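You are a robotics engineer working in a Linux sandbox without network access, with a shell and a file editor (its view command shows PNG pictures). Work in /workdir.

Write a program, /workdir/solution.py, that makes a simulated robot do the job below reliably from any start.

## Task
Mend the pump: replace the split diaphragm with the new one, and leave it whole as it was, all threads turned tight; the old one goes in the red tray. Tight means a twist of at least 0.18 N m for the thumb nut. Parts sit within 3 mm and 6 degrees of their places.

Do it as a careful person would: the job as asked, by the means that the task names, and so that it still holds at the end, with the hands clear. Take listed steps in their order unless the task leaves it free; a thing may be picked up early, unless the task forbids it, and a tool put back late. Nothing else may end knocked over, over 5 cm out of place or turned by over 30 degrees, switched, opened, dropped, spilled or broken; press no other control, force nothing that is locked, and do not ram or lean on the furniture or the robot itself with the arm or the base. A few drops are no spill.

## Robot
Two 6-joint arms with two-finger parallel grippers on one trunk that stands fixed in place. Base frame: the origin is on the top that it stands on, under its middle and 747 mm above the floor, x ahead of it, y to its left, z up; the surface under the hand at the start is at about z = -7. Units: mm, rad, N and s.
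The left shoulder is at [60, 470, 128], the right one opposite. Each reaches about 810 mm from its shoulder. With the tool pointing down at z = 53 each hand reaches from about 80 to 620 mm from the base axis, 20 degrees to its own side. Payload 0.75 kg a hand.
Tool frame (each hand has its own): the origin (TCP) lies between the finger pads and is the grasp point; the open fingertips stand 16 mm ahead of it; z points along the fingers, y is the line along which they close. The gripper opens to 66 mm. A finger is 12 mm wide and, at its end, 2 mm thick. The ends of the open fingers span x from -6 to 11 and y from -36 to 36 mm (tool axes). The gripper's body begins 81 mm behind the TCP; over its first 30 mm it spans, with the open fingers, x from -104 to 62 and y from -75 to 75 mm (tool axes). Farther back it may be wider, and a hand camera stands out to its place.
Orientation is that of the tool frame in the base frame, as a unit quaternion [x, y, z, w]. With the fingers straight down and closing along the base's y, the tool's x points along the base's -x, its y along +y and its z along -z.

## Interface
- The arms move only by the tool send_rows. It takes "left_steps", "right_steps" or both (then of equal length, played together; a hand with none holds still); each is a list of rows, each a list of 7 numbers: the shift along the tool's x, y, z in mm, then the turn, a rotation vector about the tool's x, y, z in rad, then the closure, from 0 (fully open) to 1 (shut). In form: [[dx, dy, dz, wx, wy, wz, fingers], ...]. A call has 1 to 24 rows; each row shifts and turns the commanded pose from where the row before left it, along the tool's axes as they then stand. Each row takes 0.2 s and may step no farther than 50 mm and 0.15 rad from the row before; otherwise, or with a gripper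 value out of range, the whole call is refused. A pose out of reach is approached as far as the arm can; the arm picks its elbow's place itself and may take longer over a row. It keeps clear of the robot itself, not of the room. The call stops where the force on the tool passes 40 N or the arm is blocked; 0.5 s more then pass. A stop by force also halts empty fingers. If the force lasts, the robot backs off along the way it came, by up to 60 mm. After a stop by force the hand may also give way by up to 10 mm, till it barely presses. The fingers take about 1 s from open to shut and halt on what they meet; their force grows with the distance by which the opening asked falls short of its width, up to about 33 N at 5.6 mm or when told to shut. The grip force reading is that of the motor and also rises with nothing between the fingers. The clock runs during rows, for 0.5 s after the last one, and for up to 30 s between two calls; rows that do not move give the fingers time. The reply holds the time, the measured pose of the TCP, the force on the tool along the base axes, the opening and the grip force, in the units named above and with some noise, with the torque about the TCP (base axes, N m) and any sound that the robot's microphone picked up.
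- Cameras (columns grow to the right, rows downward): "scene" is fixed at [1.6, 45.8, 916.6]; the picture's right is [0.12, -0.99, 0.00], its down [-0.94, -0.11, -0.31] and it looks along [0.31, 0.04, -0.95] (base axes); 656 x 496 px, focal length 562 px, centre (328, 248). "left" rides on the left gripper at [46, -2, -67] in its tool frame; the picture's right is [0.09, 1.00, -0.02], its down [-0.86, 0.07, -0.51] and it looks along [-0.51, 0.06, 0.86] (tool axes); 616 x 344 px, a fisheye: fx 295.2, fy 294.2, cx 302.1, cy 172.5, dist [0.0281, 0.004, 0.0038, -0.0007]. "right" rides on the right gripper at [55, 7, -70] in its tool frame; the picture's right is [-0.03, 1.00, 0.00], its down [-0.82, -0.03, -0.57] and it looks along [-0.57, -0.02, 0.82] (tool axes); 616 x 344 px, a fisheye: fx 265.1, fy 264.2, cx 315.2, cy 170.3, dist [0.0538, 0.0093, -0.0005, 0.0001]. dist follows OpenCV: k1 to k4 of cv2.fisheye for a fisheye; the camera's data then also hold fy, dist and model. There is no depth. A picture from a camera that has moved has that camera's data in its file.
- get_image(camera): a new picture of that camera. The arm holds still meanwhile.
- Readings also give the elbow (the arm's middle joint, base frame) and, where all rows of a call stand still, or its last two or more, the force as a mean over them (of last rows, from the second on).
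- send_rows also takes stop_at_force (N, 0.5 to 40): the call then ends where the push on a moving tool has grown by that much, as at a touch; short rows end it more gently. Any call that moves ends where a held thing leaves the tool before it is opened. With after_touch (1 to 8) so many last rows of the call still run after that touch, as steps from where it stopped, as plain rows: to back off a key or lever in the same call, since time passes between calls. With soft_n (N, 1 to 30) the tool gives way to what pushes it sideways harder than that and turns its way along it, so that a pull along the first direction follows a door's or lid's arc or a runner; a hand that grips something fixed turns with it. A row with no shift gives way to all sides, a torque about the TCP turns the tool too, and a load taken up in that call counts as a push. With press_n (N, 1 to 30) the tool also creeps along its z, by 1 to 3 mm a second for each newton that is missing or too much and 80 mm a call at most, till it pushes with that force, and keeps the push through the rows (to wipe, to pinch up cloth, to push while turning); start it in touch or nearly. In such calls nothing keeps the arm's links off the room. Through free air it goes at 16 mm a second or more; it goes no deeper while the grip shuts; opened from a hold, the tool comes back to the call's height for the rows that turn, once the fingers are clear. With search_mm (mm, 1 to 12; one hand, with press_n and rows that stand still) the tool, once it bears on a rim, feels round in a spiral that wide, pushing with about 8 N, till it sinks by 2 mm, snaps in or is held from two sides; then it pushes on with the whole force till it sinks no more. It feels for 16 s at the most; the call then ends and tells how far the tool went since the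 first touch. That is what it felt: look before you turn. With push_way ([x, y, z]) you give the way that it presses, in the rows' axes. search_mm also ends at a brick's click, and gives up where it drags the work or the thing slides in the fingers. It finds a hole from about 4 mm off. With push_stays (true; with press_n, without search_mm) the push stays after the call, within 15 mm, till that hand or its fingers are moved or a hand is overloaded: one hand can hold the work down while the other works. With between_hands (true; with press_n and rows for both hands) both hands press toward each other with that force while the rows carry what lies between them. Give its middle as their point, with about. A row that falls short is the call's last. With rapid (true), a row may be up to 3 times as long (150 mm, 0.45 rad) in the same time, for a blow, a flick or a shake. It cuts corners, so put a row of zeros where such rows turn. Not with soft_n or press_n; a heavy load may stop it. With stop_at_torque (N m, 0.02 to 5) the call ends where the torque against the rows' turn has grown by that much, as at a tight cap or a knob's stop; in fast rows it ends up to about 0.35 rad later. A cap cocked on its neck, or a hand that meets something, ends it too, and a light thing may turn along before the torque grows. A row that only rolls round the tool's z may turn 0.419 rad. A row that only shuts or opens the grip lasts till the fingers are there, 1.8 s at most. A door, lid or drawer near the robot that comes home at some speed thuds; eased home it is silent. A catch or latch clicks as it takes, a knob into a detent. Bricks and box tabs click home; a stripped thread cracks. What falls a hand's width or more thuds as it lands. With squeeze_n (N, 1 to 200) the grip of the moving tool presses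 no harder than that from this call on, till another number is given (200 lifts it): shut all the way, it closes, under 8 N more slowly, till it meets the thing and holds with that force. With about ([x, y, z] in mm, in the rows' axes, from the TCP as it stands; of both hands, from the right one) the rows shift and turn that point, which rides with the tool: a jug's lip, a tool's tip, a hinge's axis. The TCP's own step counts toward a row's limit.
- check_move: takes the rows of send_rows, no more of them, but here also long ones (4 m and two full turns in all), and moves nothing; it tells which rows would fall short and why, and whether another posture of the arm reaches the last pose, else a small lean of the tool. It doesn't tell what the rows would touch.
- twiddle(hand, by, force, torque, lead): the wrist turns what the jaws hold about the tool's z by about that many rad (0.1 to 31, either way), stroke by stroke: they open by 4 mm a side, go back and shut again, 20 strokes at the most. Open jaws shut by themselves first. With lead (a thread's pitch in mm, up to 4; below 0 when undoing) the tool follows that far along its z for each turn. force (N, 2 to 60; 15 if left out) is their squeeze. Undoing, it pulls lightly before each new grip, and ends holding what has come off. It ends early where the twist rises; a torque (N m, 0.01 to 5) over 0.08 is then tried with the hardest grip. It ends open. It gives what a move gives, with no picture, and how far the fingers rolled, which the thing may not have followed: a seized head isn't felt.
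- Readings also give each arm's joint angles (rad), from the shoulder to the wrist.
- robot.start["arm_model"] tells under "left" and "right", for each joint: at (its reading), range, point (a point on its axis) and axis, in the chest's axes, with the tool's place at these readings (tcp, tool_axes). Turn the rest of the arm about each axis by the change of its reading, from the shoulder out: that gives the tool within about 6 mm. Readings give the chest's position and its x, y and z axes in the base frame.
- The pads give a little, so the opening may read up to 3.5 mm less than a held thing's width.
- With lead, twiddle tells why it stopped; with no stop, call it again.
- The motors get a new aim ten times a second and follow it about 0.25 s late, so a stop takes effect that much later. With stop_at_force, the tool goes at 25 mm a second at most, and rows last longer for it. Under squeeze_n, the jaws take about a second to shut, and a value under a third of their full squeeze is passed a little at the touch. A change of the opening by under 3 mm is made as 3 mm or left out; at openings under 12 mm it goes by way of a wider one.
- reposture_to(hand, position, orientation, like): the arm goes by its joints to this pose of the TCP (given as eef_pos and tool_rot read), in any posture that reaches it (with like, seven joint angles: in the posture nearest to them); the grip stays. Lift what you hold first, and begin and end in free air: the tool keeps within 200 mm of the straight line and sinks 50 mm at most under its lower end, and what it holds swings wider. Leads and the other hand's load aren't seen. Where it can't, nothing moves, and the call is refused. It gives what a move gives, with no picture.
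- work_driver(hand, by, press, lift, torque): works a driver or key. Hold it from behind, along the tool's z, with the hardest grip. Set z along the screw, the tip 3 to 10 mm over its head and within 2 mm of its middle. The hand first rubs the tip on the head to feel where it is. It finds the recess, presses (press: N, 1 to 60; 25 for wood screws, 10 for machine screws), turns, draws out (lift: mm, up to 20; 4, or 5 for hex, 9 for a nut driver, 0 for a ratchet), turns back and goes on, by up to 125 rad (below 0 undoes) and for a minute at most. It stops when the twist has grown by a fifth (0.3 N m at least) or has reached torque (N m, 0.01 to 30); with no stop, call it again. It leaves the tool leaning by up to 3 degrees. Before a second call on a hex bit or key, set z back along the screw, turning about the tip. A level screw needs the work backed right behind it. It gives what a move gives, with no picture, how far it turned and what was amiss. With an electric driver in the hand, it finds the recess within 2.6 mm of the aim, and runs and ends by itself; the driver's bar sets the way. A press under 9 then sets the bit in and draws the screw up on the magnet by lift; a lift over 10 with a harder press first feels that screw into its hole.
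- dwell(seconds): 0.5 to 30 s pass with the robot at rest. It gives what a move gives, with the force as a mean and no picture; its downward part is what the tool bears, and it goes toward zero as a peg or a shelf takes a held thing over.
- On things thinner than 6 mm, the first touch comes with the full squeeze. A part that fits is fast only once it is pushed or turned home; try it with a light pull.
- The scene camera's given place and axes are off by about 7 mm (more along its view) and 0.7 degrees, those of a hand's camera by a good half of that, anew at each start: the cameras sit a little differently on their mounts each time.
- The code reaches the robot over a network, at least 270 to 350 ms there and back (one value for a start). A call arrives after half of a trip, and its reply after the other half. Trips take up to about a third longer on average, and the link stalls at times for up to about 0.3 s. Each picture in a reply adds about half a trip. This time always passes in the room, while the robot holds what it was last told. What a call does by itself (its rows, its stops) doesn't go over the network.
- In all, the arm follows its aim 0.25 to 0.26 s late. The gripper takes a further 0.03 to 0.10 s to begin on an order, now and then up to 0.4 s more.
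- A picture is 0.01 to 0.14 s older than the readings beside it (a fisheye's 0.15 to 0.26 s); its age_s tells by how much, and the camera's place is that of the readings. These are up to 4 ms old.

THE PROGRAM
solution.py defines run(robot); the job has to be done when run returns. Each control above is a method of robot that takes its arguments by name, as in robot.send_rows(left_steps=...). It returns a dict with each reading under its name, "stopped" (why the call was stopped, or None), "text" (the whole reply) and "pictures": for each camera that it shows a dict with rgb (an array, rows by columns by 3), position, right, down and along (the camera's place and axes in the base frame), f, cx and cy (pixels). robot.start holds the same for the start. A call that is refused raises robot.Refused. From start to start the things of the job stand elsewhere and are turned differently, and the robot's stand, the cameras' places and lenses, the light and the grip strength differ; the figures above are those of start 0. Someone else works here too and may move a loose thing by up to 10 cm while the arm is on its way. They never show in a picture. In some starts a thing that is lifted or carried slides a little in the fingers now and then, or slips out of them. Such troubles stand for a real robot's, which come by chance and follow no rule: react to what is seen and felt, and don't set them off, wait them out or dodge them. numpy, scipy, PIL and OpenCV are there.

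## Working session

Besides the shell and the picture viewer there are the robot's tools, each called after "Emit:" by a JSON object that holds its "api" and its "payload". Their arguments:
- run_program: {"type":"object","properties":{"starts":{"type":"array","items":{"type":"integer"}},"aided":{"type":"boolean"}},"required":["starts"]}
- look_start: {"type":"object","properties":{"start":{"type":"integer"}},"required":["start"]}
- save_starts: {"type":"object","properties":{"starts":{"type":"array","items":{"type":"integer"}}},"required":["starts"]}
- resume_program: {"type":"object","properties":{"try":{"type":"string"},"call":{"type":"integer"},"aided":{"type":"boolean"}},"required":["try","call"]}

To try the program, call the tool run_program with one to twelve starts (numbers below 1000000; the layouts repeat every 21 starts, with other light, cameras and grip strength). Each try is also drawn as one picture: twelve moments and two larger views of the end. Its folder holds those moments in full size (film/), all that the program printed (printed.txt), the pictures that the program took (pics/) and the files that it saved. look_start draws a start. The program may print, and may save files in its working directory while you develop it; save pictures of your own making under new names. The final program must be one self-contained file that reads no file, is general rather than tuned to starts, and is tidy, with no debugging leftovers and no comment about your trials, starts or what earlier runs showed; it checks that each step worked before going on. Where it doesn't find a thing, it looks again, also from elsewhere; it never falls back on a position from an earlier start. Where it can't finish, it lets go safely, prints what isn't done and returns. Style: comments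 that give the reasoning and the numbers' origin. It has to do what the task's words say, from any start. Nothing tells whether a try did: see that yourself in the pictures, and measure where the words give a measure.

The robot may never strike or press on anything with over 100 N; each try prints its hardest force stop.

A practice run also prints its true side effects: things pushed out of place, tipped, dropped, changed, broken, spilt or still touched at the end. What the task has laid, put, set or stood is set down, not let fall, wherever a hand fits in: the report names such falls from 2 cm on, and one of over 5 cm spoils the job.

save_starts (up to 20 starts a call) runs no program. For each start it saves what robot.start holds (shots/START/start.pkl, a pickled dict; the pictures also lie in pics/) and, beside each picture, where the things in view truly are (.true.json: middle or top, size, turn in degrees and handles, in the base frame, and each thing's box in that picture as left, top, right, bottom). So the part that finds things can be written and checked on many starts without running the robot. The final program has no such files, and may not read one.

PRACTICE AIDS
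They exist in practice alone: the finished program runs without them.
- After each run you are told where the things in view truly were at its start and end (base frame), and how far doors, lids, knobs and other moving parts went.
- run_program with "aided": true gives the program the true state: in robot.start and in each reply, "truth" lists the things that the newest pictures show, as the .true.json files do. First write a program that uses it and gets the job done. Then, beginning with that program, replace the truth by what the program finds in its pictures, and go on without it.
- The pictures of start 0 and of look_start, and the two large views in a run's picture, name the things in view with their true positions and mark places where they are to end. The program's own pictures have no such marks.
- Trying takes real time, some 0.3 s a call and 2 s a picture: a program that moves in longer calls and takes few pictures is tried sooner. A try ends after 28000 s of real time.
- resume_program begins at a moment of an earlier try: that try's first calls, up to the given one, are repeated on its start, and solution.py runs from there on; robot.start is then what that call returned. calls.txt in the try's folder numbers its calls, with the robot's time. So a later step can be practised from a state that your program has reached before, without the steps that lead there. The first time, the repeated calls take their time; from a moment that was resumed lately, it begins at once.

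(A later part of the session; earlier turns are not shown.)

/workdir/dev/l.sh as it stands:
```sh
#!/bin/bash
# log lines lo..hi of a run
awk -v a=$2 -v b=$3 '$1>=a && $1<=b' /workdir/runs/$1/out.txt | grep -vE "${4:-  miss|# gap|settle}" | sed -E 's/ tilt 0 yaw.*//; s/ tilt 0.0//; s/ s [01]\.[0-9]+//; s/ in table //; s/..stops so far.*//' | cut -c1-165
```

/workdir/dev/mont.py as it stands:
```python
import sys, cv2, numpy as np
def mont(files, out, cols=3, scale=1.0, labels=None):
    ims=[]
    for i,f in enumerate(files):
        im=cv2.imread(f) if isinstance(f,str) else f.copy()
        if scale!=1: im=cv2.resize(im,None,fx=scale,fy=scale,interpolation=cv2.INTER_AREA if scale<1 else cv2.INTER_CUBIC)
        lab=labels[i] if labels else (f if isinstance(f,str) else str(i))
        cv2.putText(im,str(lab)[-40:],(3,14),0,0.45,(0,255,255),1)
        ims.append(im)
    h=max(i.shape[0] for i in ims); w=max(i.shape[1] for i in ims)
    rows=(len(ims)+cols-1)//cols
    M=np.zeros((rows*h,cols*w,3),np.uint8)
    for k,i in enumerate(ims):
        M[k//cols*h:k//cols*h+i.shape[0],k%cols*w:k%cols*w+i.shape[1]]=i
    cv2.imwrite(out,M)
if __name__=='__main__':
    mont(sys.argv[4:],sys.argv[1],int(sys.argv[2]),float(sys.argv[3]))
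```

```bash
cd /workdir && sed -n 400,730p src/70_job*; cat dev/lib2.py
```

```text
            grasp = at(yaw=heading(inv(hand.grip(name)))) @ self.grasps(name)[0]
            hand.settle(world.pose(name) @ grasp, 1.6)
            log("spin", gone, stroke, world.raised(name))  #DEV
            yield hand.take_hold(name, grasp), stroke
            gone, unseen = gone + stroke, unseen + stroke
        raise Failed(f"the {name} does not get to the end of its thread")

    def turn(self, hand, angle, torque):
        """Turns a nut until it resists with some torque; tells whether it did."""
        stopped = hand.roll(angle, speed=0.24, stop_at_torque=torque)["stopped"]
        if stopped:                                       # a stop ends the other hand's push too
            hand.other.press(HOLD_DOWN)
        return bool(stopped)

    def unscrew(self, hand, name):
        """Turns a nut off its thread, and a turn more, in which it just spins. Returns the grip."""
        to_go = None
        for grip, stroke in self.strokes(hand, name, 1):
            raised = self.world.raised(name)
            if to_go is None or raised < THREAD - 2:      # higher up, the picture can't tell if it is off
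                to_go = 2 * np.pi * (excess(THREAD, raised) / PITCH + 1)
            to_go -= stroke
            if raised < THREAD - 2:
                hand.roll(stroke)
            elif self.turn(hand, stroke, 0.1):            # one that binds at the thread's end is not forced
                return grip
            if to_go < 0:
                return grip

    def tighten(self, hand, name):
        """Runs a nut down and pulls it tight in small steps. Returns the greatest twist."""
        peaks, seated = [], False
        for _, stroke in self.strokes(hand, name, -1):
            if not seated:
                seated = self.turn(hand, -stroke, 0.08) or hand.twist > FREE
                continue
            peak = 0.0
            for _ in range(6):                            # slipping any longer, the nut works out of the pads
                if peak < TIGHT:
                    hand.roll(-0.1, speed=0.05)
                    peak = max(peak, hand.twist)
            seated = peak > FREE
            if seated:
                peaks.append(peak)
            if peak >= TIGHT or len(peaks) == 4:          # each new grip slips at another twist
                return max(peaks)

    # ------------------------------------------------------------ taking off and putting on

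    def fitter(self, name):
        return self.nearest(self.world.seat(name)[:3, 3])

    def take_off(self, name):
        world = self.world
        if name in HOLDS and name in world.on("pump"):
            hand, grasp = self.hold_for(name)
            grip = self.unscrew(hand, name) if name in STUDS else hand.take_hold(name, grasp)
            self.stubborn.add(name)
            hand.lift(name, grip)
            self.end_hold(hand.other)
            if name != "old diaphragm":
                hand.set_down(self.parking(name, {hand, self.fitter(name)}))
        elif world.distance(world.points(name), ["pump"] + list(set(world.on("pump")) - {name})).min() < 25:
            # It sits loose in the pump, or has fallen where it is in the way.
            if not self.park(name, self.fitter(name)) and name in world.on("pump"):
                raise Failed(f"no hand can get at the {name}")

    def look_inside(self):
        """Only with the cover off does it show which end of the pump is which."""
        world, hand = self.world, self.fitter("lever")
        hand.open()

        def turn_round():
            for name in ("pump", "cover"):
                world.lay(name, world.pose(name) @ at(yaw=np.pi), 2)

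        def share(picture, turn):
            memory = world.remember()
            if turn:
                turn_round()
            found = sum(world.see(picture, name) for name in ("pump", "keeper", "lever"))
            world.recall(memory)
            return found

        for picture in hand.views(carry(world.pose("pump"), [0, 0, DECK]), (220, 200, 240)):
            lead = share(picture, True) - share(picture, False)
            if lead > 0.6:
                turn_round()
                if self.taken_from is not None:
                    self.taken_from = self.taken_from @ at(yaw=np.pi)
            if abs(lead) > 0.6:
                return
        world.lost.add("pump")
        raise Failed("the pump's works are not to be seen")

    def throw_out(self, name):
        world = self.world
        self.find("tray")
        places = [world.pose("tray") @ at(x, y, 4) for x in (0, -18, 18) for y in (0, -10, 10)]
        hand = next((hand for hand in self.hands if hand.load), None)
        if hand and hand.choose_place(places) is None:
            hand.set_down(self.parking(name, self.hands))
        if not (hand and hand.load):
            hand = self.nearest(places[0][:3, 3])
            self.fetch(hand, name, places[0])
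        hand.other.rest()
        hand.set_down(places, "tray")
        self.find("tray")
        self.find_lost()
        if (abs(inv(world.pose("tray")) @ world.pose(name))[:2, 3] > (45, 35)).any():
            raise Failed(f"the {name} has missed the tray")

    def line_up(self, hand, name, yaw, offset):
        """Brings the load to hover just over its pins, by what the camera shows of both."""
        world, part = self.world, PARTS[name]
        entry = at(*np.r_[part.seat[:2], part.entry] * world.size + [*offset, 0], yaw)
        for tries in (2, 3, 3, 3):
            q = hand.joints_for(world.pose("pump") @ entry @ inv(hand.grip(name)))
            q = q - HOVER * hand.downward(q)
            holes = carry(hand.grip(name), np.outer(part.holes, [world.size, 0, 0]))
            if tries > 2 and hand.is_at(q, holes, 0.6):
                return
            hand.home_in(q, holes, 0.5, tries)
            picture = hand.look()
            hand.check_load(picture)
            if name != "cover":                           # that hides the pump
                world.recognise(picture, "pump", enough=0.55)

    def insert(self, hand, name):
        """Gets the load started on its pins."""
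        world, part = self.world, PARTS[name]
        yaws = ALL_ROUND if part.is_round else np.zeros(1)
        poses = turned(world.seat(name), yaws) @ inv(hand.grip(name))
        rating = hand.rate(poses, hand.opening_for(name), ())
        if name in STUDS:                                 # start where the wrist has most of a turn left
            rating = np.where(rating > -np.inf, -abs(hand.solve(poses)[0] @ hand.rolling - 2.5), rating)
        else:                                             # the camera sees most looking along the pump
            rating += 2 * np.cos(yaws)
        if rating.max() == -np.inf:
            raise Failed(f"the {hand.side} hand can't bring the {name} to its place")
        yaw = yaws[rating.argmax()]

        def over(height):
            return world.pose("pump") @ at(*np.r_[part.seat[:2], height] * world.size, yaw) @ inv(hand.grip(name))

        def come_over():
            hand.go(hand.within_reach(over(STUD_TOP + MARGIN)))
            picture, was = hand.look(), world.seat(name)
            hand.check_load(picture)
            seen = name != "cover" and world.recognise(picture, "pump", enough=0.55)
            return seen and np.linalg.norm((world.seat(name) - was)[:3, 3]) < 10

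        if name == "cover" or not come_over():            # the load hides the pump, or that has been moved
            self.find("pump", enough=0.55)
            come_over()
        hand.move(over(part.entry + 8), step=8)
        for offset in PROBES:
            self.line_up(hand, name, yaw, offset)
            log("probe", offset, world.in_pump(name))  #DEV
            hand.sink(world.size * (world.in_pump(name)[2] - part.entry) + 5)
            if name in STUDS and world.in_pump(name)[2] > part.entry - 2.5:
                hand.press(3)                             # turning under a light push, it finds the stud
                hand.roll(-3.0, speed=0.24)
                hand.press(0)
            log("sunk", world.in_pump(name) - [0, 0, part.entry])  #DEV
            if world.in_pump(name)[2] < part.entry - (1.2 if name in PUSH_FITS else 2.5):
                return over
            hand.sink(-8)
            hand.move(over(part.entry + 8))
            world.loosen("pump", shift=0.4, turn=0.003)
        world.lost.add("pump")
        raise Failed(f"the {name} does not go over its pins")

    def let_go(self, hand, name):
        self.world.loosen("pump", shift=1.5, turn=0.015)
        hand.press(0)
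        hand.open(hand.opening_for(name))
        hand.back_off(60)

    def bring(self, name):
        """Fetches a part and starts it on its pins."""
        hand = self.fitter(name)
        hand.other.rest()
        if name == "cover" or name in STUDS:              # these hide their studs, so look beforehand
            hand.open()
            for x in STUDS.values() if name == "cover" else [STUDS[name]]:
                for picture in hand.views(carry(self.world.pose("pump"), [0.7 * x, 0, ROOF]), (140, 140), slant=(0, 0.3)):
                    if self.world.recognise(picture, "pump") and name in STUDS:
                        self.world.see(picture, "pump")
        self.fetch(hand, name, self.world.seat(name))
        return hand, self.insert(hand, name)

    def slide_on(self, name):
        hand, over = self.bring(name)
        hand.move(over(PARTS[name].seat[2] + 1), step=3, learn=0)
        hand.touch_down(self.world.in_pump(name)[2] - PARTS[name].seat[2])
        log("down", self.world.in_pump(name))  #DEV
        if self.world.in_pump(name)[2] > PARTS[name].seat[2] + 2.5:
            raise Failed(f"the {name} does not go all the way down")
        self.world.put(name, "pump", at(*PARTS[name].seat), shift=0.5, turn=0.008)
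        self.let_go(hand, name)

    def snap_on(self, name):
        world = self.world

        def pushed_home(hand, forces):
            for force in forces:
                if "snap" not in hand.heard:
                    hand.press(force)
            return "snap" in hand.heard

        hand = self.fitter(name)
        hand.heard = ""
        if name not in world.on("pump"):
            hand, _ = self.bring(name)
            grip = hand.grip(name)
            world.put(name, "pump", at(*PARTS[name].seat), shift=0.1)
            world.loosen("pump", shift=3, turn=0.02)      # the push may drag it along
            if not pushed_home(hand, (5, 10, 15)):
                world.recognise(hand.look(), "pump", enough=0.55)
                log("skid", (hand.pose @ grip - world.seat(name))[:3, 3])  #DEV
                if np.hypot(*(hand.pose @ grip - world.seat(name))[:2, 3]) > (8 if name == "keeper" else 4):
                    world.put(name, hand.side, grip, shift=(1, 0.3), lift=1, tilt=(0, 0.05))
                    raise Failed(f"the {name} has skidded off its seat")
            self.let_go(hand, name)
        if "snap" not in hand.heard:
            # The pads slide before a tight one snaps, so the tips push on its top, astride any stem.
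            top, width = (13.5, 0) if name == "keeper" else (10.4, 13)
            grasps = at(z=top + 10 - PARTS[name].tips) @ self.grasps(name)
            hand.reach_for(name, grasps[hand.rate(world.pose(name) @ grasps, width, [name]).argmax()], width)
            hand.touch_down(8)
            snapped = pushed_home(hand, (10, 18, 22, 26))
            proud = (carry(hand.pose, [0, 0, TIP]) - world.pose(name)[:3, 3])[2] - top * world.size
            log("proud", proud)  #DEV
            hand.back_off(60)
            world.loosen("pump", shift=1.5, turn=0.015)
            if not snapped and not -2 < proud < 1.5:
                raise Failed(f"the {name} does not snap home")

    def screw_on(self, name):
        world = self.world
        if name not in world.on("pump"):
            hand, _ = self.bring(name)
            world.thread(name, THREAD, 1.0)
            self.let_go(hand, name)
        hand, _ = self.hold_for(name)                     # or the nut would take the light pump round
        twist = self.tighten(hand, name)
        hand.open(hand.opening_for(name))
        hand.back_off()
        world.thread(name, 0.5, 1.5)
        hand.watch(name)
        self.end_hold(hand.other)
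        log("tight", twist, world.raised(name))  #DEV
        if twist < FIRM or world.raised(name) > 2:
            raise Failed(f"the {name} does not come tight")

    # ------------------------------------------------------------ the whole

    def steps(self):
        return [("find the things", self.survey),
                ("get both hands to the pump", self.get_ready),
                *((f"take the {name} off", partial(self.take_off, name)) for name in (*STUDS, "cover")),
                ("look into the pump", self.look_inside),
                *((f"take the {name} out", partial(self.take_off, name)) for name in ("keeper", "lever", "old diaphragm")),
                ("put the old diaphragm in the tray", partial(self.throw_out, "old diaphragm")),
                ("fit the new diaphragm", partial(self.snap_on, "new diaphragm")),
                ("fit the lever", partial(self.slide_on, "lever")),
                ("fit the keeper", partial(self.snap_on, "keeper")),
                ("fit the cover", partial(self.slide_on, "cover")),
                *((f"screw the {name} tight", partial(self.screw_on, name)) for name in STUDS),
                ("put the pump back", self.put_back)]

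    def free_hands(self):
        """After a mishap: lets go of what is fast, sets down what is loose, and draws back."""
        for hand in sorted(self.hands, key=lambda hand: hand.pressing):
            if hand.load:
                hand.draw_clear()
            elif not hand.is_resting:
                if hand.closure == 1 and hand.width > EMPTY:
                    hand.open(hand.width + PLAY)
                hand.back_off(60)
        for hand in sorted(self.hands, key=lambda hand: bool(hand.load)):
            if hand.load:                                 # not just here, in case something lies below
                self.bare &= np.linalg.norm(GROUND - hand.pose[:2, 3], axis=2) > 30
                hand.set_down(self.parking(hand.load, [hand]))

    def attempt(self, step):
        """Does a step, starting it afresh after each mishap. Returns what stopped it, if anything."""
        troubles = []
        for hand in self.hands:
            hand.mishaps = ()
        while len(troubles) < 8 and all(troubles.count(trouble) < 5 for trouble in troubles):
            try:
                if troubles:
                    self.free_hands()
                self.find_lost()
                step()
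                return None
            except (Failed, self.robot.Refused) as error:
                log("FAILED", error)  #DEV
                troubles.append(str(error))
                self.world.loosen("pump", shift=2.5, turn=0.02)
                if "nowhere" not in troubles[-1]:         # the step's part may be anywhere now
                    self.world.lost.update(getattr(step, "args", ()))
                for hand in self.hands:
                    hand.mishaps += (hand.q,)
        return troubles[-1]

    def work(self, steps):
        for i, (title, step) in enumerate(steps):
            log("step", self, title)  #DEV
            trouble = self.attempt(step)
            if trouble:
                print(f"Could not {title}: {trouble}.")
                print("Not done:", "; ".join(title for title, _ in steps[i:]))
                self.attempt(self.free_hands)
                break
        else:
            print("The pump is mended, both nuts are tight, and the old diaphragm is in the tray.")
        for hand in self.hands:
            self.attempt(hand.rest)


def run(robot):
    job = Job(robot)
    job.work(job.steps())
import sys,glob; sys.path.insert(0,'/workdir/dev')
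from mont import mont
for f in sorted(glob.glob('/workdir/src/*.py'))+['/workdir/dev/hooks.py']: exec(compile(open(f).read(),f,'exec'))
np.set_printoptions(precision=2,suppress=True,linewidth=200)
SHOW=set()
def log(k,*a):
    if k in SHOW: print('  #',k,*[round(float(x),2) if isinstance(x,(float,np.floating)) else x for x in a if not isinstance(x,Picture)])
def load(f):
    out=[]; f=open(f,'rb')
    while True:
        try: out.append(pickle.load(f))
        except Exception: return out
def views(run,lo=0,hi=1e9,which='after'):
    d=glob.glob(f'/workdir/runs/{run}*')[0] if not os.path.exists(f'/workdir/runs/{run}') else f'/workdir/runs/{run}'; out={}; p=None
    L=load(d+'/log.pkl'); files=iter(sorted((f for f in glob.glob(d+'/pics/*.png') if not os.path.basename(f).startswith('000_')),key=lambda f:int(os.path.basename(f).split('_')[0]))[-sum(x[0]=='get_image' for x in L):])
    for n,kw,r in L:
        if n=='get_image':
            c=kw['camera']; p=None; file=next(files); assert file.endswith(c+'.png')
            if lo<=r['n']<=hi:
                r['pictures'][c]['rgb']=cv2.imread(file)[...,::-1]
                p=out[r['n']]=Picture(r,c); p.truth=r.get('truth'); p.n=r['n']; p.fits=[]
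        elif n=='note' and p is not None:
            for k in ('before','after'):
                if k in kw: setattr(p,k,kw[k])
    for p in out.values():
        p.w=world_from(getattr(p,which,p.before))
        p.joints={k:a.q for k,a in p.w.arms.items()}
    return out
def draw(p,w=None,names=None):
    w=w or p.w; p.fits=[]; N=list(w.things); sc=[w.in_view(p,n) for n in N]
    for n in names or [n for n in N if n not in('stand','leaflet')]:
        try: e=visible_edges(p,sc,N.index(n),w.hidden_by_arms(p)); p.fits.append(dict(e,sup=np.ones(len(e['uv']))))
        except Exception: pass
    return overlay(p)
def ck(run,i):
    n,i,d,v=pickle.load(open(f'/workdir/runs/{run}/ck_{i}.pkl','rb')); job=Job.__new__(Job); vars(job).update(v); job.world=world_from(d); job.hands=list(job.world.arms.values()); return job
def things(w):
    for n in w.things: T=w.pose(n); print(' ',n,w.things[n].parent,T[:3,3].round(1),np.degrees(heading(T)).round())
```

```bash
cd /workdir && bash dev/l.sh 065_start659 570 622 | cut -c1-200 | head -80; ls runs/065_start659/ck*
```

```text
570 1263.3s l move<insert 3 [236.4 164.8  87.3] F [-1.2  0.7 -0.2] Mz 0.01 w 21.6   
571 1265.8s l home_in<line_up 8 [236.3 165.7  82.6] F [ 1.7 -1.5  2. ] Mz 0.01 w 21.6   
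572 1268.2s l home_in<line_up 8 [237.7 165.8  82.9] F [ 1.6 -1.3  2. ] Mz 0.04 w 21.6   
573    see near nut 1.00 |u| 0.4 at [237.9 165.6  63.5] yaw 91.4 tilt 0.5 in left [ 0.5  0.  19.4] 
573    see cover 0.95 |u| 0.7 at [181.9 132.8   4.3] yaw -148.5 in pump [ 0.6 -0.3 12. ] 
574 1271.3s l home_in<line_up 8 [236.1 166.2  81.4] F [-0.9  1.3 -0.8] Mz 0.01 w 21.6   
575 1273.7s l home_in<line_up 8 [237.1 164.5  82.8] F [ 0.5 -0.9  2.1] Mz 0.02 w 21.6   
576 1276.2s l home_in<line_up 8 [237.8 165.7  82.6] F [ 1.1 -0.1  1.6] Mz -0.02 w 21.4   
577    see near nut 1.00 |u| 0.2 at [238.1 165.6  63.4] yaw 91.6 tilt 0.5 in left [ 0.4  0.  19.5] 
577    see cover 0.93 |u| 0.5 at [181.9 132.8   4.3] yaw -148.5 in pump [ 0.6 -0.3 12. ] 
578 1279.2s l home_in<line_up 8 [236.5 167.   83.1] F [ 2.4 -3.2  2.2] Mz -0.03 w 21.4   
579 1281.7s l home_in<line_up 8 [235.5 166.   81.8] F [-1.   0.7  0.7] Mz 0.01 w 21.4   
580 1284.1s l home_in<line_up 8 [237.4 165.9  82.6] F [ 0.4 -0.9  0.1] Mz 0.04 w 21.6   
581    see near nut 0.98 |u| 0.2 at [237.4 165.3  63.5] yaw 91.3 tilt 0.6 in left [ 0.4  0.  19.5] 
581    see cover 0.95 |u| 1.1 at [181.9 132.8   4.3] yaw -148.5 in pump [ 0.6 -0.3 12. ] 
581 # probe (0, 0) [-68.4   0.8  75.1]
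582 1286.5s l sink<insert 5 [236.9 166.1  76.2] F [-1.1  1.2  3.7] Mz 0.0 w 21.6   
582 # sunk [-68.1  -0.1  -3.9]
583 1288.4s l press<let_go 5 [236.9 166.1  76.2] F [ 0.1 -0.6  0. ] Mz 0.04 w 21.4   
584 1289.8s l open<let_go 2 [236.8 166.   76.2] F [ 1.2 -1.1  1.1] Mz 0.0 w 39.5   
585 1292.3s l move<back_off 8 [237.1 164.9 135.2] F [ 1.  -1.2 -2.3] Mz -0.02 w 39.5   
585 # team near nut left 55.61 32.95 3.93 0.0 0.55 [52.4 11.2 57.1]
585 # team near nut left 55.61 32.95 3.93 0.0 0.55 [52.4 11.2 57.1]
586 1301.5s l go<rest 23 [260.6 579.2 222.6] F [ 2.   1.9 -0.4] Mz 0.03 w 39.5   
587 1302.8s r open<reach_for 2 [ 261.6 -575.7  240.6] F [ 2.7 -0.8  0.6] Mz -0.01 w 0.0   
587 # FAILED the right hand finds no clear way
588 1304.7s l open<looks_at 2 [260.6 579.3 222.6] F [4.2 2.4 1.4] Mz 0.03 w 65.4   
589 1308.2s l go<views 13 [228.7 175.6 146.8] F [-2.6  3.9 -1.4] Mz 0.03 w 65.4   
591 1312.7s l go<views 15 [229.9 161.3 148.5] F [-3.1  8.4 -3.3] Mz 0.0 w 65.4   
593 1316.3s l go<views 11 [253.7 137.8 153.6] F [-5.3  8.5 -4. ] Mz 0.01 w 65.4   
594    see near nut 0.95 |u| 0.9 at [236.4 167.   56.7] yaw -148.4 in pump [-68.  -0.  68.] 
594    see cover 0.84 |u| 1.1 at [181.8 133.3   4.3] yaw -148.3 in pump [ 0.6 -0.3 12. ] 
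594    see near nut 0.90 |u| 0.2 at [236.6 166.9  56.2] yaw -148.5 in pump [-68.   -0.2  67.5] 
594    see cover 0.98 |u| 0.4 at [181.9 133.3   4.3] yaw -148.3 in pump [ 0.6 -0.3 12. ] 
594    see near nut 0.89 |u| 0.2 at [236.6 166.9  56.3] yaw -148.4 in pump [-68.   -0.2  67.7] 
594    see cover 0.96 |u| 1.4 at [181.9 133.4   4.4] yaw -148.3 in pump [ 0.6 -0.3 12. ] 
594    see near nut 0.95 |u| 2.7 at [237.2 166.6  55.4] yaw -148.5 tilt 1.8 in pump [-68.4   0.4  66.5] 
594    see near nut 0.89 |u| 1.1 at [236.9 167.   56.4] yaw -148.5 tilt 1.6 in pump [-68.4  -0.1  67.6] 
594    see near nut 0.91 |u| 0.4 at [236.9 167.   56.5] yaw -148.5 tilt 1.6 in pump [-68.3  -0.1  67.7] 
594    see near nut 0.95 |u| 1.1 at [236.7 167.2  57.1] yaw -148.5 tilt 1.2 in pump [-68.2  -0.4  68.4] 
594    see near nut 0.89 |u| 0.6 at [236.8 166.9  56.5] yaw -148.5 tilt 1.2 in pump [-68.2  -0.1  67.8] 
594    see near nut 0.91 |u| 0.2 at [236.8 167.   56.5] yaw -148.5 tilt 1.2 in pump [-68.2  -0.2  67.8] 
594    see near nut 0.95 |u| 1.5 at [236.4 167.6  58.3] yaw -148.4 tilt 1.1 in pump [-68.2  -1.   69.7] 
594    see near nut 0.89 |u| 1.9 at [236.8 166.9  56.7] yaw -148.5 tilt 1.2 in pump [-68.2  -0.1  68. ] 
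594    see near nut 0.91 |u| 0.5 at [236.8 167.   56.6] yaw -148.5 tilt 1.3 in pump [-68.2  -0.2  67.9] 
594 # on pins near nut 0.92 [-68.3  -0.1  67.7]
594 # team near nut left 55.61 30.12 3.93 0.0 0.55 [52.4 11.2 57. ]
594 # team near nut left 55.61 30.12 3.93 0.0 0.55 [52.4 11.2 57. ]
595 1327.1s l go<rest 24 [256.4 579.  233.7] F [4.  2.4 1. ] Mz 0.01 w 65.4   
596 1328.3s r open<reach_for 2 [ 261.4 -575.7  240.7] F [ 3.  -0.2 -1. ] Mz 0.0 w 0.0   
596 # FAILED the right hand finds no clear way
597 1332.3s l go<views 14 [231.6 175.9 147.4] F [-3.2  5.5 -2.5] Mz -0.02 w 65.4   
599 1336.7s l go<views 15 [229.9 162.6 148.3] F [-3.2  7.6 -3.6] Mz -0.01 w 65.4   
601 1340.4s l go<views 11 [251.8 139.3 154.2] F [-4.1  6.6 -3.4] Mz -0.03 w 65.4   
602    see near nut 0.91 |u| 0.4 at [236.6 167.2  56.5] yaw -148.4 tilt 1.8 in pump [-68.4  -0.1  67.8] 
602    see cover 0.86 |u| 0.6 at [181.6 133.6   4.4] yaw -148.4 in pump [ 0.6 -0.3 12. ] 
602    see near nut 0.89 |u| 0.4 at [236.8 167.2  56.4] yaw -148.5 tilt 1.8 in pump [-68.4  -0.1  67.7] 
602    see cover 1.00 |u| 0.2 at [181.7 133.6   4.3] yaw -148.4 in pump [ 0.6 -0.3 12. ] 
602    see near nut 0.88 |u| 0.4 at [236.9 167.2  56.4] yaw -148.5 tilt 1.9 in pump [-68.4  -0.2  67.7] 
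602    see cover 0.98 |u| 0.9 at [181.8 133.6   4.4] yaw -148.4 in pump [ 0.6 -0.3 12. ] 
602    see near nut 0.91 |u| 2.7 at [237.  166.7  55.3] yaw -148.5 tilt 1.6 in pump [-68.2   0.4  66.5] 
602    see near nut 0.89 |u| 1.2 at [236.8 167.1  56.5] yaw -148.5 tilt 1.6 in pump [-68.3  -0.1  67.7] 
602    see near nut 0.88 |u| 0.3 at [236.9 167.2  56.5] yaw -148.5 tilt 1.9 in pump [-68.3  -0.1  67.7] 
602    see near nut 0.91 |u| 1.0 at [236.6 167.2  56.9] yaw -148.5 tilt 1.3 in pump [-68.2  -0.3  68.2] 
602    see near nut 0.91 |u| 0.4 at [236.7 167.1  56.7] yaw -148.5 tilt 1.4 in pump [-68.2  -0.2  67.9] 
602    see near nut 0.86 |u| 0.5 at [236.8 167.2  56.6] yaw -148.5 tilt 1.7 in pump [-68.3  -0.1  67.8] 
602    see near nut 0.89 |u| 1.5 at [236.4 167.7  58.2] yaw -148.5 tilt 1.4 in pump [-68.2  -0.9  69.6] 
602    see near nut 0.91 |u| 1.7 at [236.8 167.1  56.8] yaw -148.5 tilt 1.5 in pump [-68.2  -0.2  68. ] 
602    see near nut 0.88 |u| 0.7 at [236.8 167.2  56.6] yaw -148.5 tilt 1.8 in pump [-68.3  -0.1  67.9] 
602 # on pins near nut 0.9 [-68.3  -0.1  67.9]
602 # team near nut left 55.61 29.5 3.93 0.0 0.55 [52.4 11.2 57. ]
602 # team near nut left 55.61 29.5 3.93 0.0 0.55 [52.4 11.2 57. ]
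603 1351.1s l go<rest 24 [260.4 579.6 233.4] F [3.8 1.7 2.1] Mz -0.01 w 65.4   
604 1352.4s r open<reach_for 2 [ 261.3 -575.7  240.7] F [3.1 0.  0.3] Mz 0.0 w 0.0   
604 # FAILED the right hand finds no clear way
605 1356.1s l go<views 13 [229.6 175.7 149. ] F [-4.3  6.3 -2.2] Mz -0.01 w 65.4   
607 1360.5s l go<views 15 [229.1 161.9 147.2] F [-2.9  6.3 -3.7] Mz -0.05 w 65.4   
609 1364.2s l go<views 11 [252.7 138.5 155.8] F [-3.9  4.9 -2.1] Mz 0.02 w 65.4   
610    see near nut 0.87 |u| 0.3 at [236.7 167.   56.7] yaw -148.5 tilt 1.7 in pump [-68.3  -0.2  67.9] 
610    see cover 0.80 |u| 0.6 at [181.8 133.4   4.4] yaw -148.4 in pump [ 0.6 -0.3 12. ] 
runs/065_start659/ck_0.pkl
runs/065_start659/ck_1.pkl
runs/065_start659/ck_10.pkl
runs/065_start659/ck_11.pkl
runs/065_start659/ck_12.pkl
runs/065_start659/ck_13.pkl
runs/065_start659/ck_14.pkl
runs/065_start659/ck_2.pkl
runs/065_start659/ck_3.pkl
runs/065_start659/ck_4.pkl
runs/065_start659/ck_5.pkl
runs/065_start659/ck_6.pkl
runs/065_start659/ck_7.pkl
runs/065_start659/ck_8.pkl
runs/065_start659/ck_9.pkl
```

```bash
cd /workdir && cat src/40_world*
```

```text
# ---------------------------------------------------------------- what the robot knows

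MOVED = 130.0                      # someone may move a thing by 100 mm; the rest is for doubt


class Failed(Exception):
    """A step can't be done."""


class Thing(NamedTuple):
    shape: Shape
    scaled: bool                   # whether it shares the pump's size
    parent: str
    anchor: np.ndarray


class World:
    """A Kalman filter over the arms' calibration, the parts' size and every thing's pose.

    A thing's pose is parent * anchor * small unknown step; the parent is the table, the pump or
    a hand. Pictures update it through the edges of the shapes.
    """

    def __init__(self):
        self.x, self.doubt, self.where = np.zeros(0), np.zeros((0, 0)), {}
        self.things, self.arms, self.lost = {}, {}, set()
        self.reset("table", [6.0], -5.0)                 # the top's height, known to about 1 cm
        self.reset("size", [0.05], 1.0)                  # all pump parts share one size
        self.scene_error = np.zeros(2)                   # the shift that sets that camera right

    def remember(self):
        return self.x.copy(), self.doubt.copy(), dict(self.things)

    def recall(self, memory):
        self.x, self.doubt, self.things = (item.copy() for item in memory)

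    def reset(self, name, sigma, value=0.0):
        if name not in self.where:
            n = len(sigma)
            self.where[name] = slice(len(self.x), len(self.x) + n)
            self.x, self.doubt = np.pad(self.x, (0, n)), np.pad(self.doubt, (0, n))
        s = self.where[name]
        self.doubt[s], self.doubt[:, s] = 0, 0
        self.x[s], self.doubt[s, s] = value, np.diag(np.square(sigma))

    def __getitem__(self, name):
        return self.x[self.where[name]]

    @property
    def size(self):
        return self["size"][0]

    @property
    def table(self):
        return self["table"][0]

    def loosen(self, name, shift=0.0, lift=0.0, tilt=0.0, turn=0.0, axes=np.eye(3)):
        """Admits that a thing may have moved, along and about its own axes or others given in these."""
        s = self.where[name]
        root = np.kron(np.eye(2), axes) * np.r_[np.broadcast_to(shift, 2), lift, np.broadcast_to(tilt, 2), turn]
        self.doubt[s, s] += root @ root.T

    def add(self, name, shape, parent, anchor, scaled=True, **doubt):
        self.things[name] = Thing(shape, scaled, parent, anchor)
        self.put(name, parent, anchor, **doubt)

    def put(self, name, parent, anchor, **doubt):
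        self.things[name] = self.things[name]._replace(parent=parent, anchor=anchor)
        self.reset(name, np.zeros(6))
        self.loosen(name, **doubt)

    def hand_to(self, name, parent, **doubt):
        """Leaves a thing where it is, but lets it ride with another parent from now on."""
        anchor = inv(self.pose(parent)) @ self.pose(name)
        if parent == "pump":
            anchor[:3, 3] /= self.size
        self.put(name, parent, anchor, **doubt)

    def on(self, parent):
        """All that rides with a parent, directly or not."""
        names = [name for name, thing in self.things.items() if thing.parent == parent]
        return names + [rider for name in names for rider in self.on(name)]

    def scale(self, name):
        return self.size if self.things[name].scaled else 1.0

    def pose(self, name):
        if name == "table":
            return frame(np.eye(3), [0, 0, self.table])
        if name in self.arms:
            return self.arms[name].pose
        thing = self.things[name]
        anchor = thing.anchor
        if thing.parent == "pump":
            anchor = frame(anchor[:3, :3], anchor[:3, 3] * self.size)
        return self.pose(thing.parent) @ anchor @ from_six(self[name])

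    def photograph(self, robot, camera, reply=None):
        picture = Picture(reply or robot.get_image(camera=camera), camera)
        picture.joints = {side: arm.q for side, arm in self.arms.items()}
        reply or log("picture", picture)  #DEV
        return picture

    def camera(self, picture):
        if picture.name == "scene":
            return at(*self.scene_error) @ picture.read
        arm = self.arms[picture.name]
        return arm.corrected(picture.joints[arm.side], picture.read @ inv(arm.stated_mount)) @ arm.mount

    def in_view(self, picture, name):
        return self.things[name].shape, inv(self.camera(picture)) @ self.pose(name), self.scale(name)

    def _fit(self, picture, get_edges, get_transform, need, rounds):
        """One filter update from edges; kept only if the share `need` of them was found."""
        prior, active = self.x, np.flatnonzero(self.doubt.diagonal() > 0)
        root = np.zeros((len(prior), len(active)))
        root[active] = np.linalg.cholesky(self.doubt[np.ix_(active, active)] + 1e-14 * np.eye(len(active)))
        white, share = None, 0.0
        for _ in range(rounds):
            edges, around, T = get_edges(), self.x, get_transform()
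            if edges["known"].sum() < 10:
                share = np.nan
                break
            X, points = carry(T, edges["point"]), np.c_[edges["point"], np.ones(len(edges["uv"]))]
            lens = np.stack([picture.project(X + step) - edges["uv"] for step in 0.01 * np.eye(3)], -1) * 100
            change = np.zeros((3, 4, len(prior)))
            for i in active:
                self.x = around + 1e-5 * (np.arange(len(prior)) == i)
                change[..., i] = (get_transform() - T)[:3] * 1e5
            flow = lens @ np.einsum("ijk,nj->nik", change @ root, points)
            _, strength, modes = np.linalg.svd(flow.reshape(-1, len(active)), full_matrices=False)
            modes = modes[:7][strength[:7] > 1e-3].T     # a pose and a size: seven ways to move
            flow = flow @ modes
            start = None if white is None else modes.T @ white
            if start is not None:
                edges["uv"] = edges["uv"] - flow @ start
            u, left, _, support = align(picture, edges, flow, start)
            white = modes @ u
            self.x = prior + root @ white
            share = share_found(picture, edges, edges["uv"] + flow @ u)
            picture.fits.pop() if start is not None else 0  #DEV
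            picture.fits.append(dict(edges, uv=edges["uv"] + flow @ u, sup=support, u=u))  #DEV
            if np.abs(flow @ (u if start is None else u - start)).max() < 2.5:
                break
        if not share >= need:
            self.x = prior
        else:
            gain = root @ modes
            self.doubt = self.doubt - gain @ (np.eye(len(u)) - left) @ gain.T
        return share

    def see(self, picture, name, need=0.5):
        """Updates what is known from one thing's edges; returns the share of them found."""
        names = list(self.things)

        def edges():
            scene = [self.in_view(picture, other) for other in names]
            return visible_edges(picture, scene, names.index(name), self.hidden_by_arms(picture))

        def transform():
            _, T, size = self.in_view(picture, name)
            return T * [size, size, size, 1]

        plain = 0.67 if name == "old diaphragm" else 1.0     # it is nearly the table's grey
        share = self._fit(picture, edges, transform, need * plain, 3) / plain
        log("see", picture, name, share)  #DEV
        return share

    def see_whole(self, picture, name):
        """As see, but a closed pump is seen by its nuts and then its cover, whose vents look all alike."""
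        outside = [part for part in (*STUDS, "cover") if part in self.on(name)]
        shares = np.array([self.see(picture, part, 0.6 if part in STUDS else 0.5) for part in outside or [name]])
        return 0.0 if np.isnan(shares).all() else np.nanmean(shares)

    def see_fingers(self, picture):
        """Finds the camera's true place on the hand from the outline of the fingers."""
        arm = self.arms[picture.name]
        ends = np.array([(FINGER[k:k + 2] + [0, arm.width / 2, 0]) * [1, side, 1]
                         for side in (-1, 1) for k in (0, 1, 3)])
        ends[:3] = ends[:3, ::-1].copy()                 # so that all normals point outward
        t = np.linspace(0.1, 0.9, 16)[None, :, None]
        points = (ends[:, :1] + t * (ends[:, 1:] - ends[:, :1])).reshape(-1, 3)
        tangents = np.repeat(unit(ends[:, 1] - ends[:, 0]), 16, 0)

        def edges():
            uv, ahead = (picture.project(carry(inv(arm.mount), p)) for p in (points, points + tangents))
            return {"point": points, "uv": uv, "normal": unit((ahead - uv)[:, ::-1] * [1, -1]),
                    "contrast": np.tile([1.0, 0, 0], (len(uv), 1)), "known": np.ones(len(uv), bool),
                    "number": np.arange(len(uv)) // 16}

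        share = self._fit(picture, edges, lambda: inv(arm.mount), 0.85, 3)
        log("see", picture, "fingers", share)  #DEV
        return share >= 0.85

    def hidden_by_arms(self, picture):
        mask = np.zeros(picture.size[::-1], np.uint8)
        if picture.name in self.arms:
            arm = self.arms[picture.name]
            corners = np.vstack([FINGER, FINGER_ROOT]) + [0, arm.width / 2, 0]
            rim = np.vstack([np.linspace(corners[i - 1], c, 8) for i, c in enumerate(corners)])
            for side in (-1, 1):
                uv = picture.project(carry(inv(arm.mount), rim * [1, side, 1]))
                cv2.fillPoly(mask, [np.round(uv).astype(np.int32)], 1)
            mask = cv2.dilate(mask, np.ones((7, 7), np.uint8))
        picture.mask = mask  #DEV
        balls = np.vstack([self.arms[side].whole(q) for side, q in picture.joints.items() if side != picture.name])
        centres = carry(inv(self.camera(picture)), balls[:, :3])

        def hidden(uv, X):
            part = np.clip(X @ centres.T / (X * X).sum(1)[:, None], 0, 1)
            behind_arm = (np.linalg.norm(part[..., None] * X[:, None] - centres, axis=2) < balls[:, 3]).any(1)
            if picture.earlier:
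                behind_arm &= self.hidden_by_arms(picture.earlier)(uv, X)
            return (sample(mask, uv[None])[0] > 0) | behind_arm

        return hidden

    def points(self, name):
        return carry(self.pose(name), PARTS[name].shape.points() * self.size)

    def distance(self, points, names):
        """How far each point is from the nearest of some things."""
        gaps = np.full(len(points), np.inf)
        for name in names:
            local = carry(inv(self.pose(name)), points) / self.scale(name)
            gaps = np.minimum(gaps, self.things[name].shape.distance(local) * self.scale(name))
        return gaps

    def room(self, balls, ignore=()):
        """The least gap between each set of balls and the table with all that stands on it."""
        flat = balls.reshape(-1, 4)
        gaps = np.minimum(flat[:, 2] - self.table, self.distance(flat[:, :3], set(self.on("table")) - set(ignore)))
        return (gaps - flat[:, 3]).reshape(balls.shape[:2]).min(1)

    def is_overturned(self, name):
        return tilt_of(self.pose(name)) > 0.9

    def handle(self, name):
        """How a part is gripped as it lies now: its width there, and the fingertips' frame in its own."""
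        part, side_up = PARTS[name], self.pose(name)[2, 1]
        if "diaphragm" in name and self.is_overturned(name):     # it lies on its stem
            return 28.8 * self.size, at(z=1.2)
        if name == "lever" and abs(side_up) > 0.6:
            return 8.0 * self.size, frame(rot([-np.sign(side_up) * np.pi / 2, 0, 0]), [0, 0, 4]) @ at(z=-1.5)
        closed = name == "pump" and set(STUDS) <= set(self.on(name))      # then its cover can bear it
        return part.across * self.size, at(z=(part.tips + 33 * closed) * self.size)

    def seat(self, name):
        return self.pose("pump") @ at(*np.multiply(PARTS[name].seat, self.size))

    def in_pump(self, name):
        """Where a part's foot is in the pump, at size 1."""
        return (inv(self.pose("pump")) @ self.pose(name))[:3, 3] / self.size

    def raised(self, name):
        """How far a nut stands above the cover."""
        return self.in_pump(name)[2] - ROOF

    def thread(self, name, raised, lift):
        """Takes a nut to be on its stud, so far raised, give or take lift. Loose, it rides on the thread."""
        self.put(name, "pump", at(STUDS[name], 0, ROOF + np.clip(raised, 0, THREAD + PITCH)), shift=0.3, lift=lift)

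    def candidates(self, picture, name, centre, radius, level=0.0, skip=()):
        """Where its colours suggest that a thing lies: on the table or, at some level, on the pump."""
        riders, turns = self.on(name), np.radians(np.arange(-180, 180, 4))
        marks = [] if "cover" in riders else list(MARKS[name])
        for rider in riders:
            if "cover" not in riders or rider in ("cover", *STUDS):
                x, _, z = PARTS[rider].seat
                marks.append(MARKS[rider][0] + [0, x, 0, 0, 0, z, z, 0, 0])
        if name == "tray" or "cover" in [name] + riders:     # these look the same either way round
            turns = turns[abs(turns) < np.pi / 2]
        elif PARTS[name].is_round:
            turns = np.zeros(1)
        # The tray is all one colour and scores 0.6 or more, where an orange cloth stays under 0.5.
        plan = Plan(self, picture, [name] + riders + (["pump"] + self.on("pump") if level else []))
        return plan.search(np.add(marks, [0, 0, 0, 0, 0, level, level, 0, 0]), heading(self.pose(name)) + turns,
                           centre, radius, 0.52 if name == "tray" else 0.2, skip)

    def lay(self, name, T, shift):
        """Takes a thing to lie on the table at T, give or take shift."""
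        spare = name == "new diaphragm"                  # it may lie on its board, which is 8 mm thick
        turn = 0 if name in PARTS and PARTS[name].is_round else min(0.07, 0.02 * shift)
        self.put(name, "table", at(*T[:2, 3], 3 * spare, heading(T)), shift=shift, turn=turn,
                 lift=5 if spare else 0.5 * (name != "pump"))

    def recognise_tray(self, picture, near):
        """Its colour places the tray well enough. Past a load too little of it may show to find it
        afresh; then it need only be no less red where it was."""
        was = self.pose("tray")
        red, other = Plan(self, picture, ["tray"]).filled(MARKS["tray"][0], was)
        has_stayed = bool(self.on(picture.name)) and other < max(red / 5, 0.07)
        if has_stayed and near is None:
            return True
        for T in self.candidates(picture, "tray", (was if near is None else near)[:2, 3], MOVED):
            self.lay("tray", T, 4)
            return True
        return has_stayed and red > 0.15

    def recognise(self, picture, name, near=None, shift=4.0, enough=0.7):
        """Finds a thing that lies on the table: where it was, close by, or where it has been put."""
        if name == "tray":
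            return self.recognise_tray(picture, near)
        before, was = self.remember(), self.pose(name)
        centre = (was if near is None else near)[:2, 3]

        def guesses():
            yield from (None, was)
            yield from self.candidates(picture, name, centre, MOVED)

        best, kept = 0.5, before
        for rank, guess in enumerate(guesses()):
            if guess is not None:
                self.lay(name, guess, shift)
            share = self.see_whole(picture, name) - 0.04 * min(rank, 2)
            if share > best:
                best, kept = share, self.remember()
            self.recall(before)
            if best > enough:
                break
        self.recall(kept)
        return kept is not before

    def resting(self, name, R):
        """A part's pose when it is turned by R and its lowest point is at height 0."""
        return frame(R, [0, 0, -(PARTS[name].shape.points() @ R[2]).min() * self.size])

    def on_pins(self, pictures, name):
        """Whether a part is on its pins in the pump, at whatever height."""
        before, part = self.remember(), PARTS[name]
        best, kept = 0.65, before
        for height in np.linspace(part.seat[2], part.entry, 3):
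            self.put(name, "pump", at(*part.seat[:2], height), shift=1, lift=2, tilt=0.05, turn=0.02 * (not part.is_round))
            share = np.mean([np.nan_to_num(self.see(picture, name), nan=0.4) for picture in pictures])
            if share > best:
                best, kept = share, self.remember()
            self.recall(before)
        self.recall(kept)
        log("on pins", name, best, self.in_pump(name))  #DEV
        if kept is not before and np.hypot(*(self.in_pump(name) - part.seat)[:2]) > 3:
            self.hand_to(name, "table", shift=1, lift=1, tilt=0.05)      # it merely lies there
        return kept is not before

    @property
    def top_of_pump(self):
        return self.size * (ROOF if "cover" in self.on("pump") else DECK)

    def ways_to_lie(self, picture, name, place, propped):
        """Poses of a part, on the table or the pump, that put it where a picture shows its colour."""
        part, mark = PARTS[name], MARKS[name][0]
        pivot = self.size * np.array([mark[1], 0, mark[6] / 2])
        turns = [rot([0, 0, yaw]) @ rot([0, pitch, 0]) @ rot([roll, 0, 0])
                 for roll in np.radians(part.rests + (35, 145) * (propped and part.is_round))
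                 for pitch in (0,) + (0.6, -0.6) * (propped and name == "lever")
                 for yaw in ((0, np.pi) if name == "lever" else ALL_ROUND[::2] if roll % np.pi else (0,))]
        for level in (0, self.top_of_pump):
            patch = next(self.candidates(picture, name, place[:2, 3], 20, level), place)
            if not level or self.distance(np.array([[*patch[:2, 3], self.table + 8]]), ["pump"]) < 0:
                for T in (at(z=level, yaw=heading(patch)) @ self.resting(name, R) for R in turns):
                    yield at(*(carry(patch, pivot) - carry(T, pivot))[:2]) @ T

    def examine(self, pictures, name, place):
        """Tells how a part lies: in one of the ways it can on the flat, or else propped up by something."""
        before = self.remember()
        best, kept = 0.62, before
        for propped in (False, True):
            for T in self.ways_to_lie(pictures[0], name, place, propped):
                on_board = name == "new diaphragm" and tilt_of(T) < 0.1
                self.put(name, "table", T, shift=4, lift=4 if propped or on_board else 0.7,
                         tilt=0.15 if propped else 0.02 * (not on_board), turn=0.2, axes=T[:3, :3].T)
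                if self.see(pictures[0], name) > 0.5:        # by itself a picture fits too easily to count
                    share = np.mean([np.nan_to_num(self.see(picture, name), nan=0.4) for picture in pictures[::-1]])
                    share -= 0.08 * propped + 0.03 * (tilt_of(T) > 0.1)      # the plainest is the likeliest
                    if share > best and self.distance(self.points(name), {"pump", "cover", "tray"} - {name}).min() > -2.5:
                        best, kept = share, self.remember()
                        log("examine", name, tilt_of(T) + 10 * propped, best)  #DEV
                self.recall(before)
            if best > 0.92:
                break
        self.recall(kept)
        if name == "keeper" and kept is not before:       # its outline is the same either way up
            over = frame(rot([np.pi, 0, 0]), [0, 0, MARKS[name][0][6] * self.size])
            if self.hollow(pictures, self.pose(name) @ over) > self.hollow(pictures, self.pose(name)):
                self.put(name, "table", inv(self.pose("table")) @ self.pose(name) @ over, shift=1, lift=1, tilt=0.05)
        return kept is not before

    def hollow(self, pictures, T):
        """How surely there is a hole in a keeper's foot at T: it shows about half as bright as its rim."""
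        evidence = 0.0
        for picture in pictures:
            view = inv(self.camera(picture)) @ T
            X = carry(view, [(0, 0, 0), (6, 0, 0), (-6, 0, 0), (0, 6, 0), (0, -6, 0)])
            middle, *rim = np.log(sample(picture.rgb, picture.project(X)[None])[0].mean(1) + DARK)
            evidence += max(unit(X[0]) @ view[:3, 2] - 0.2, 0) * (np.median(rim) - middle - 0.2)
        log("hollow", evidence)  #DEV
        return evidence
```

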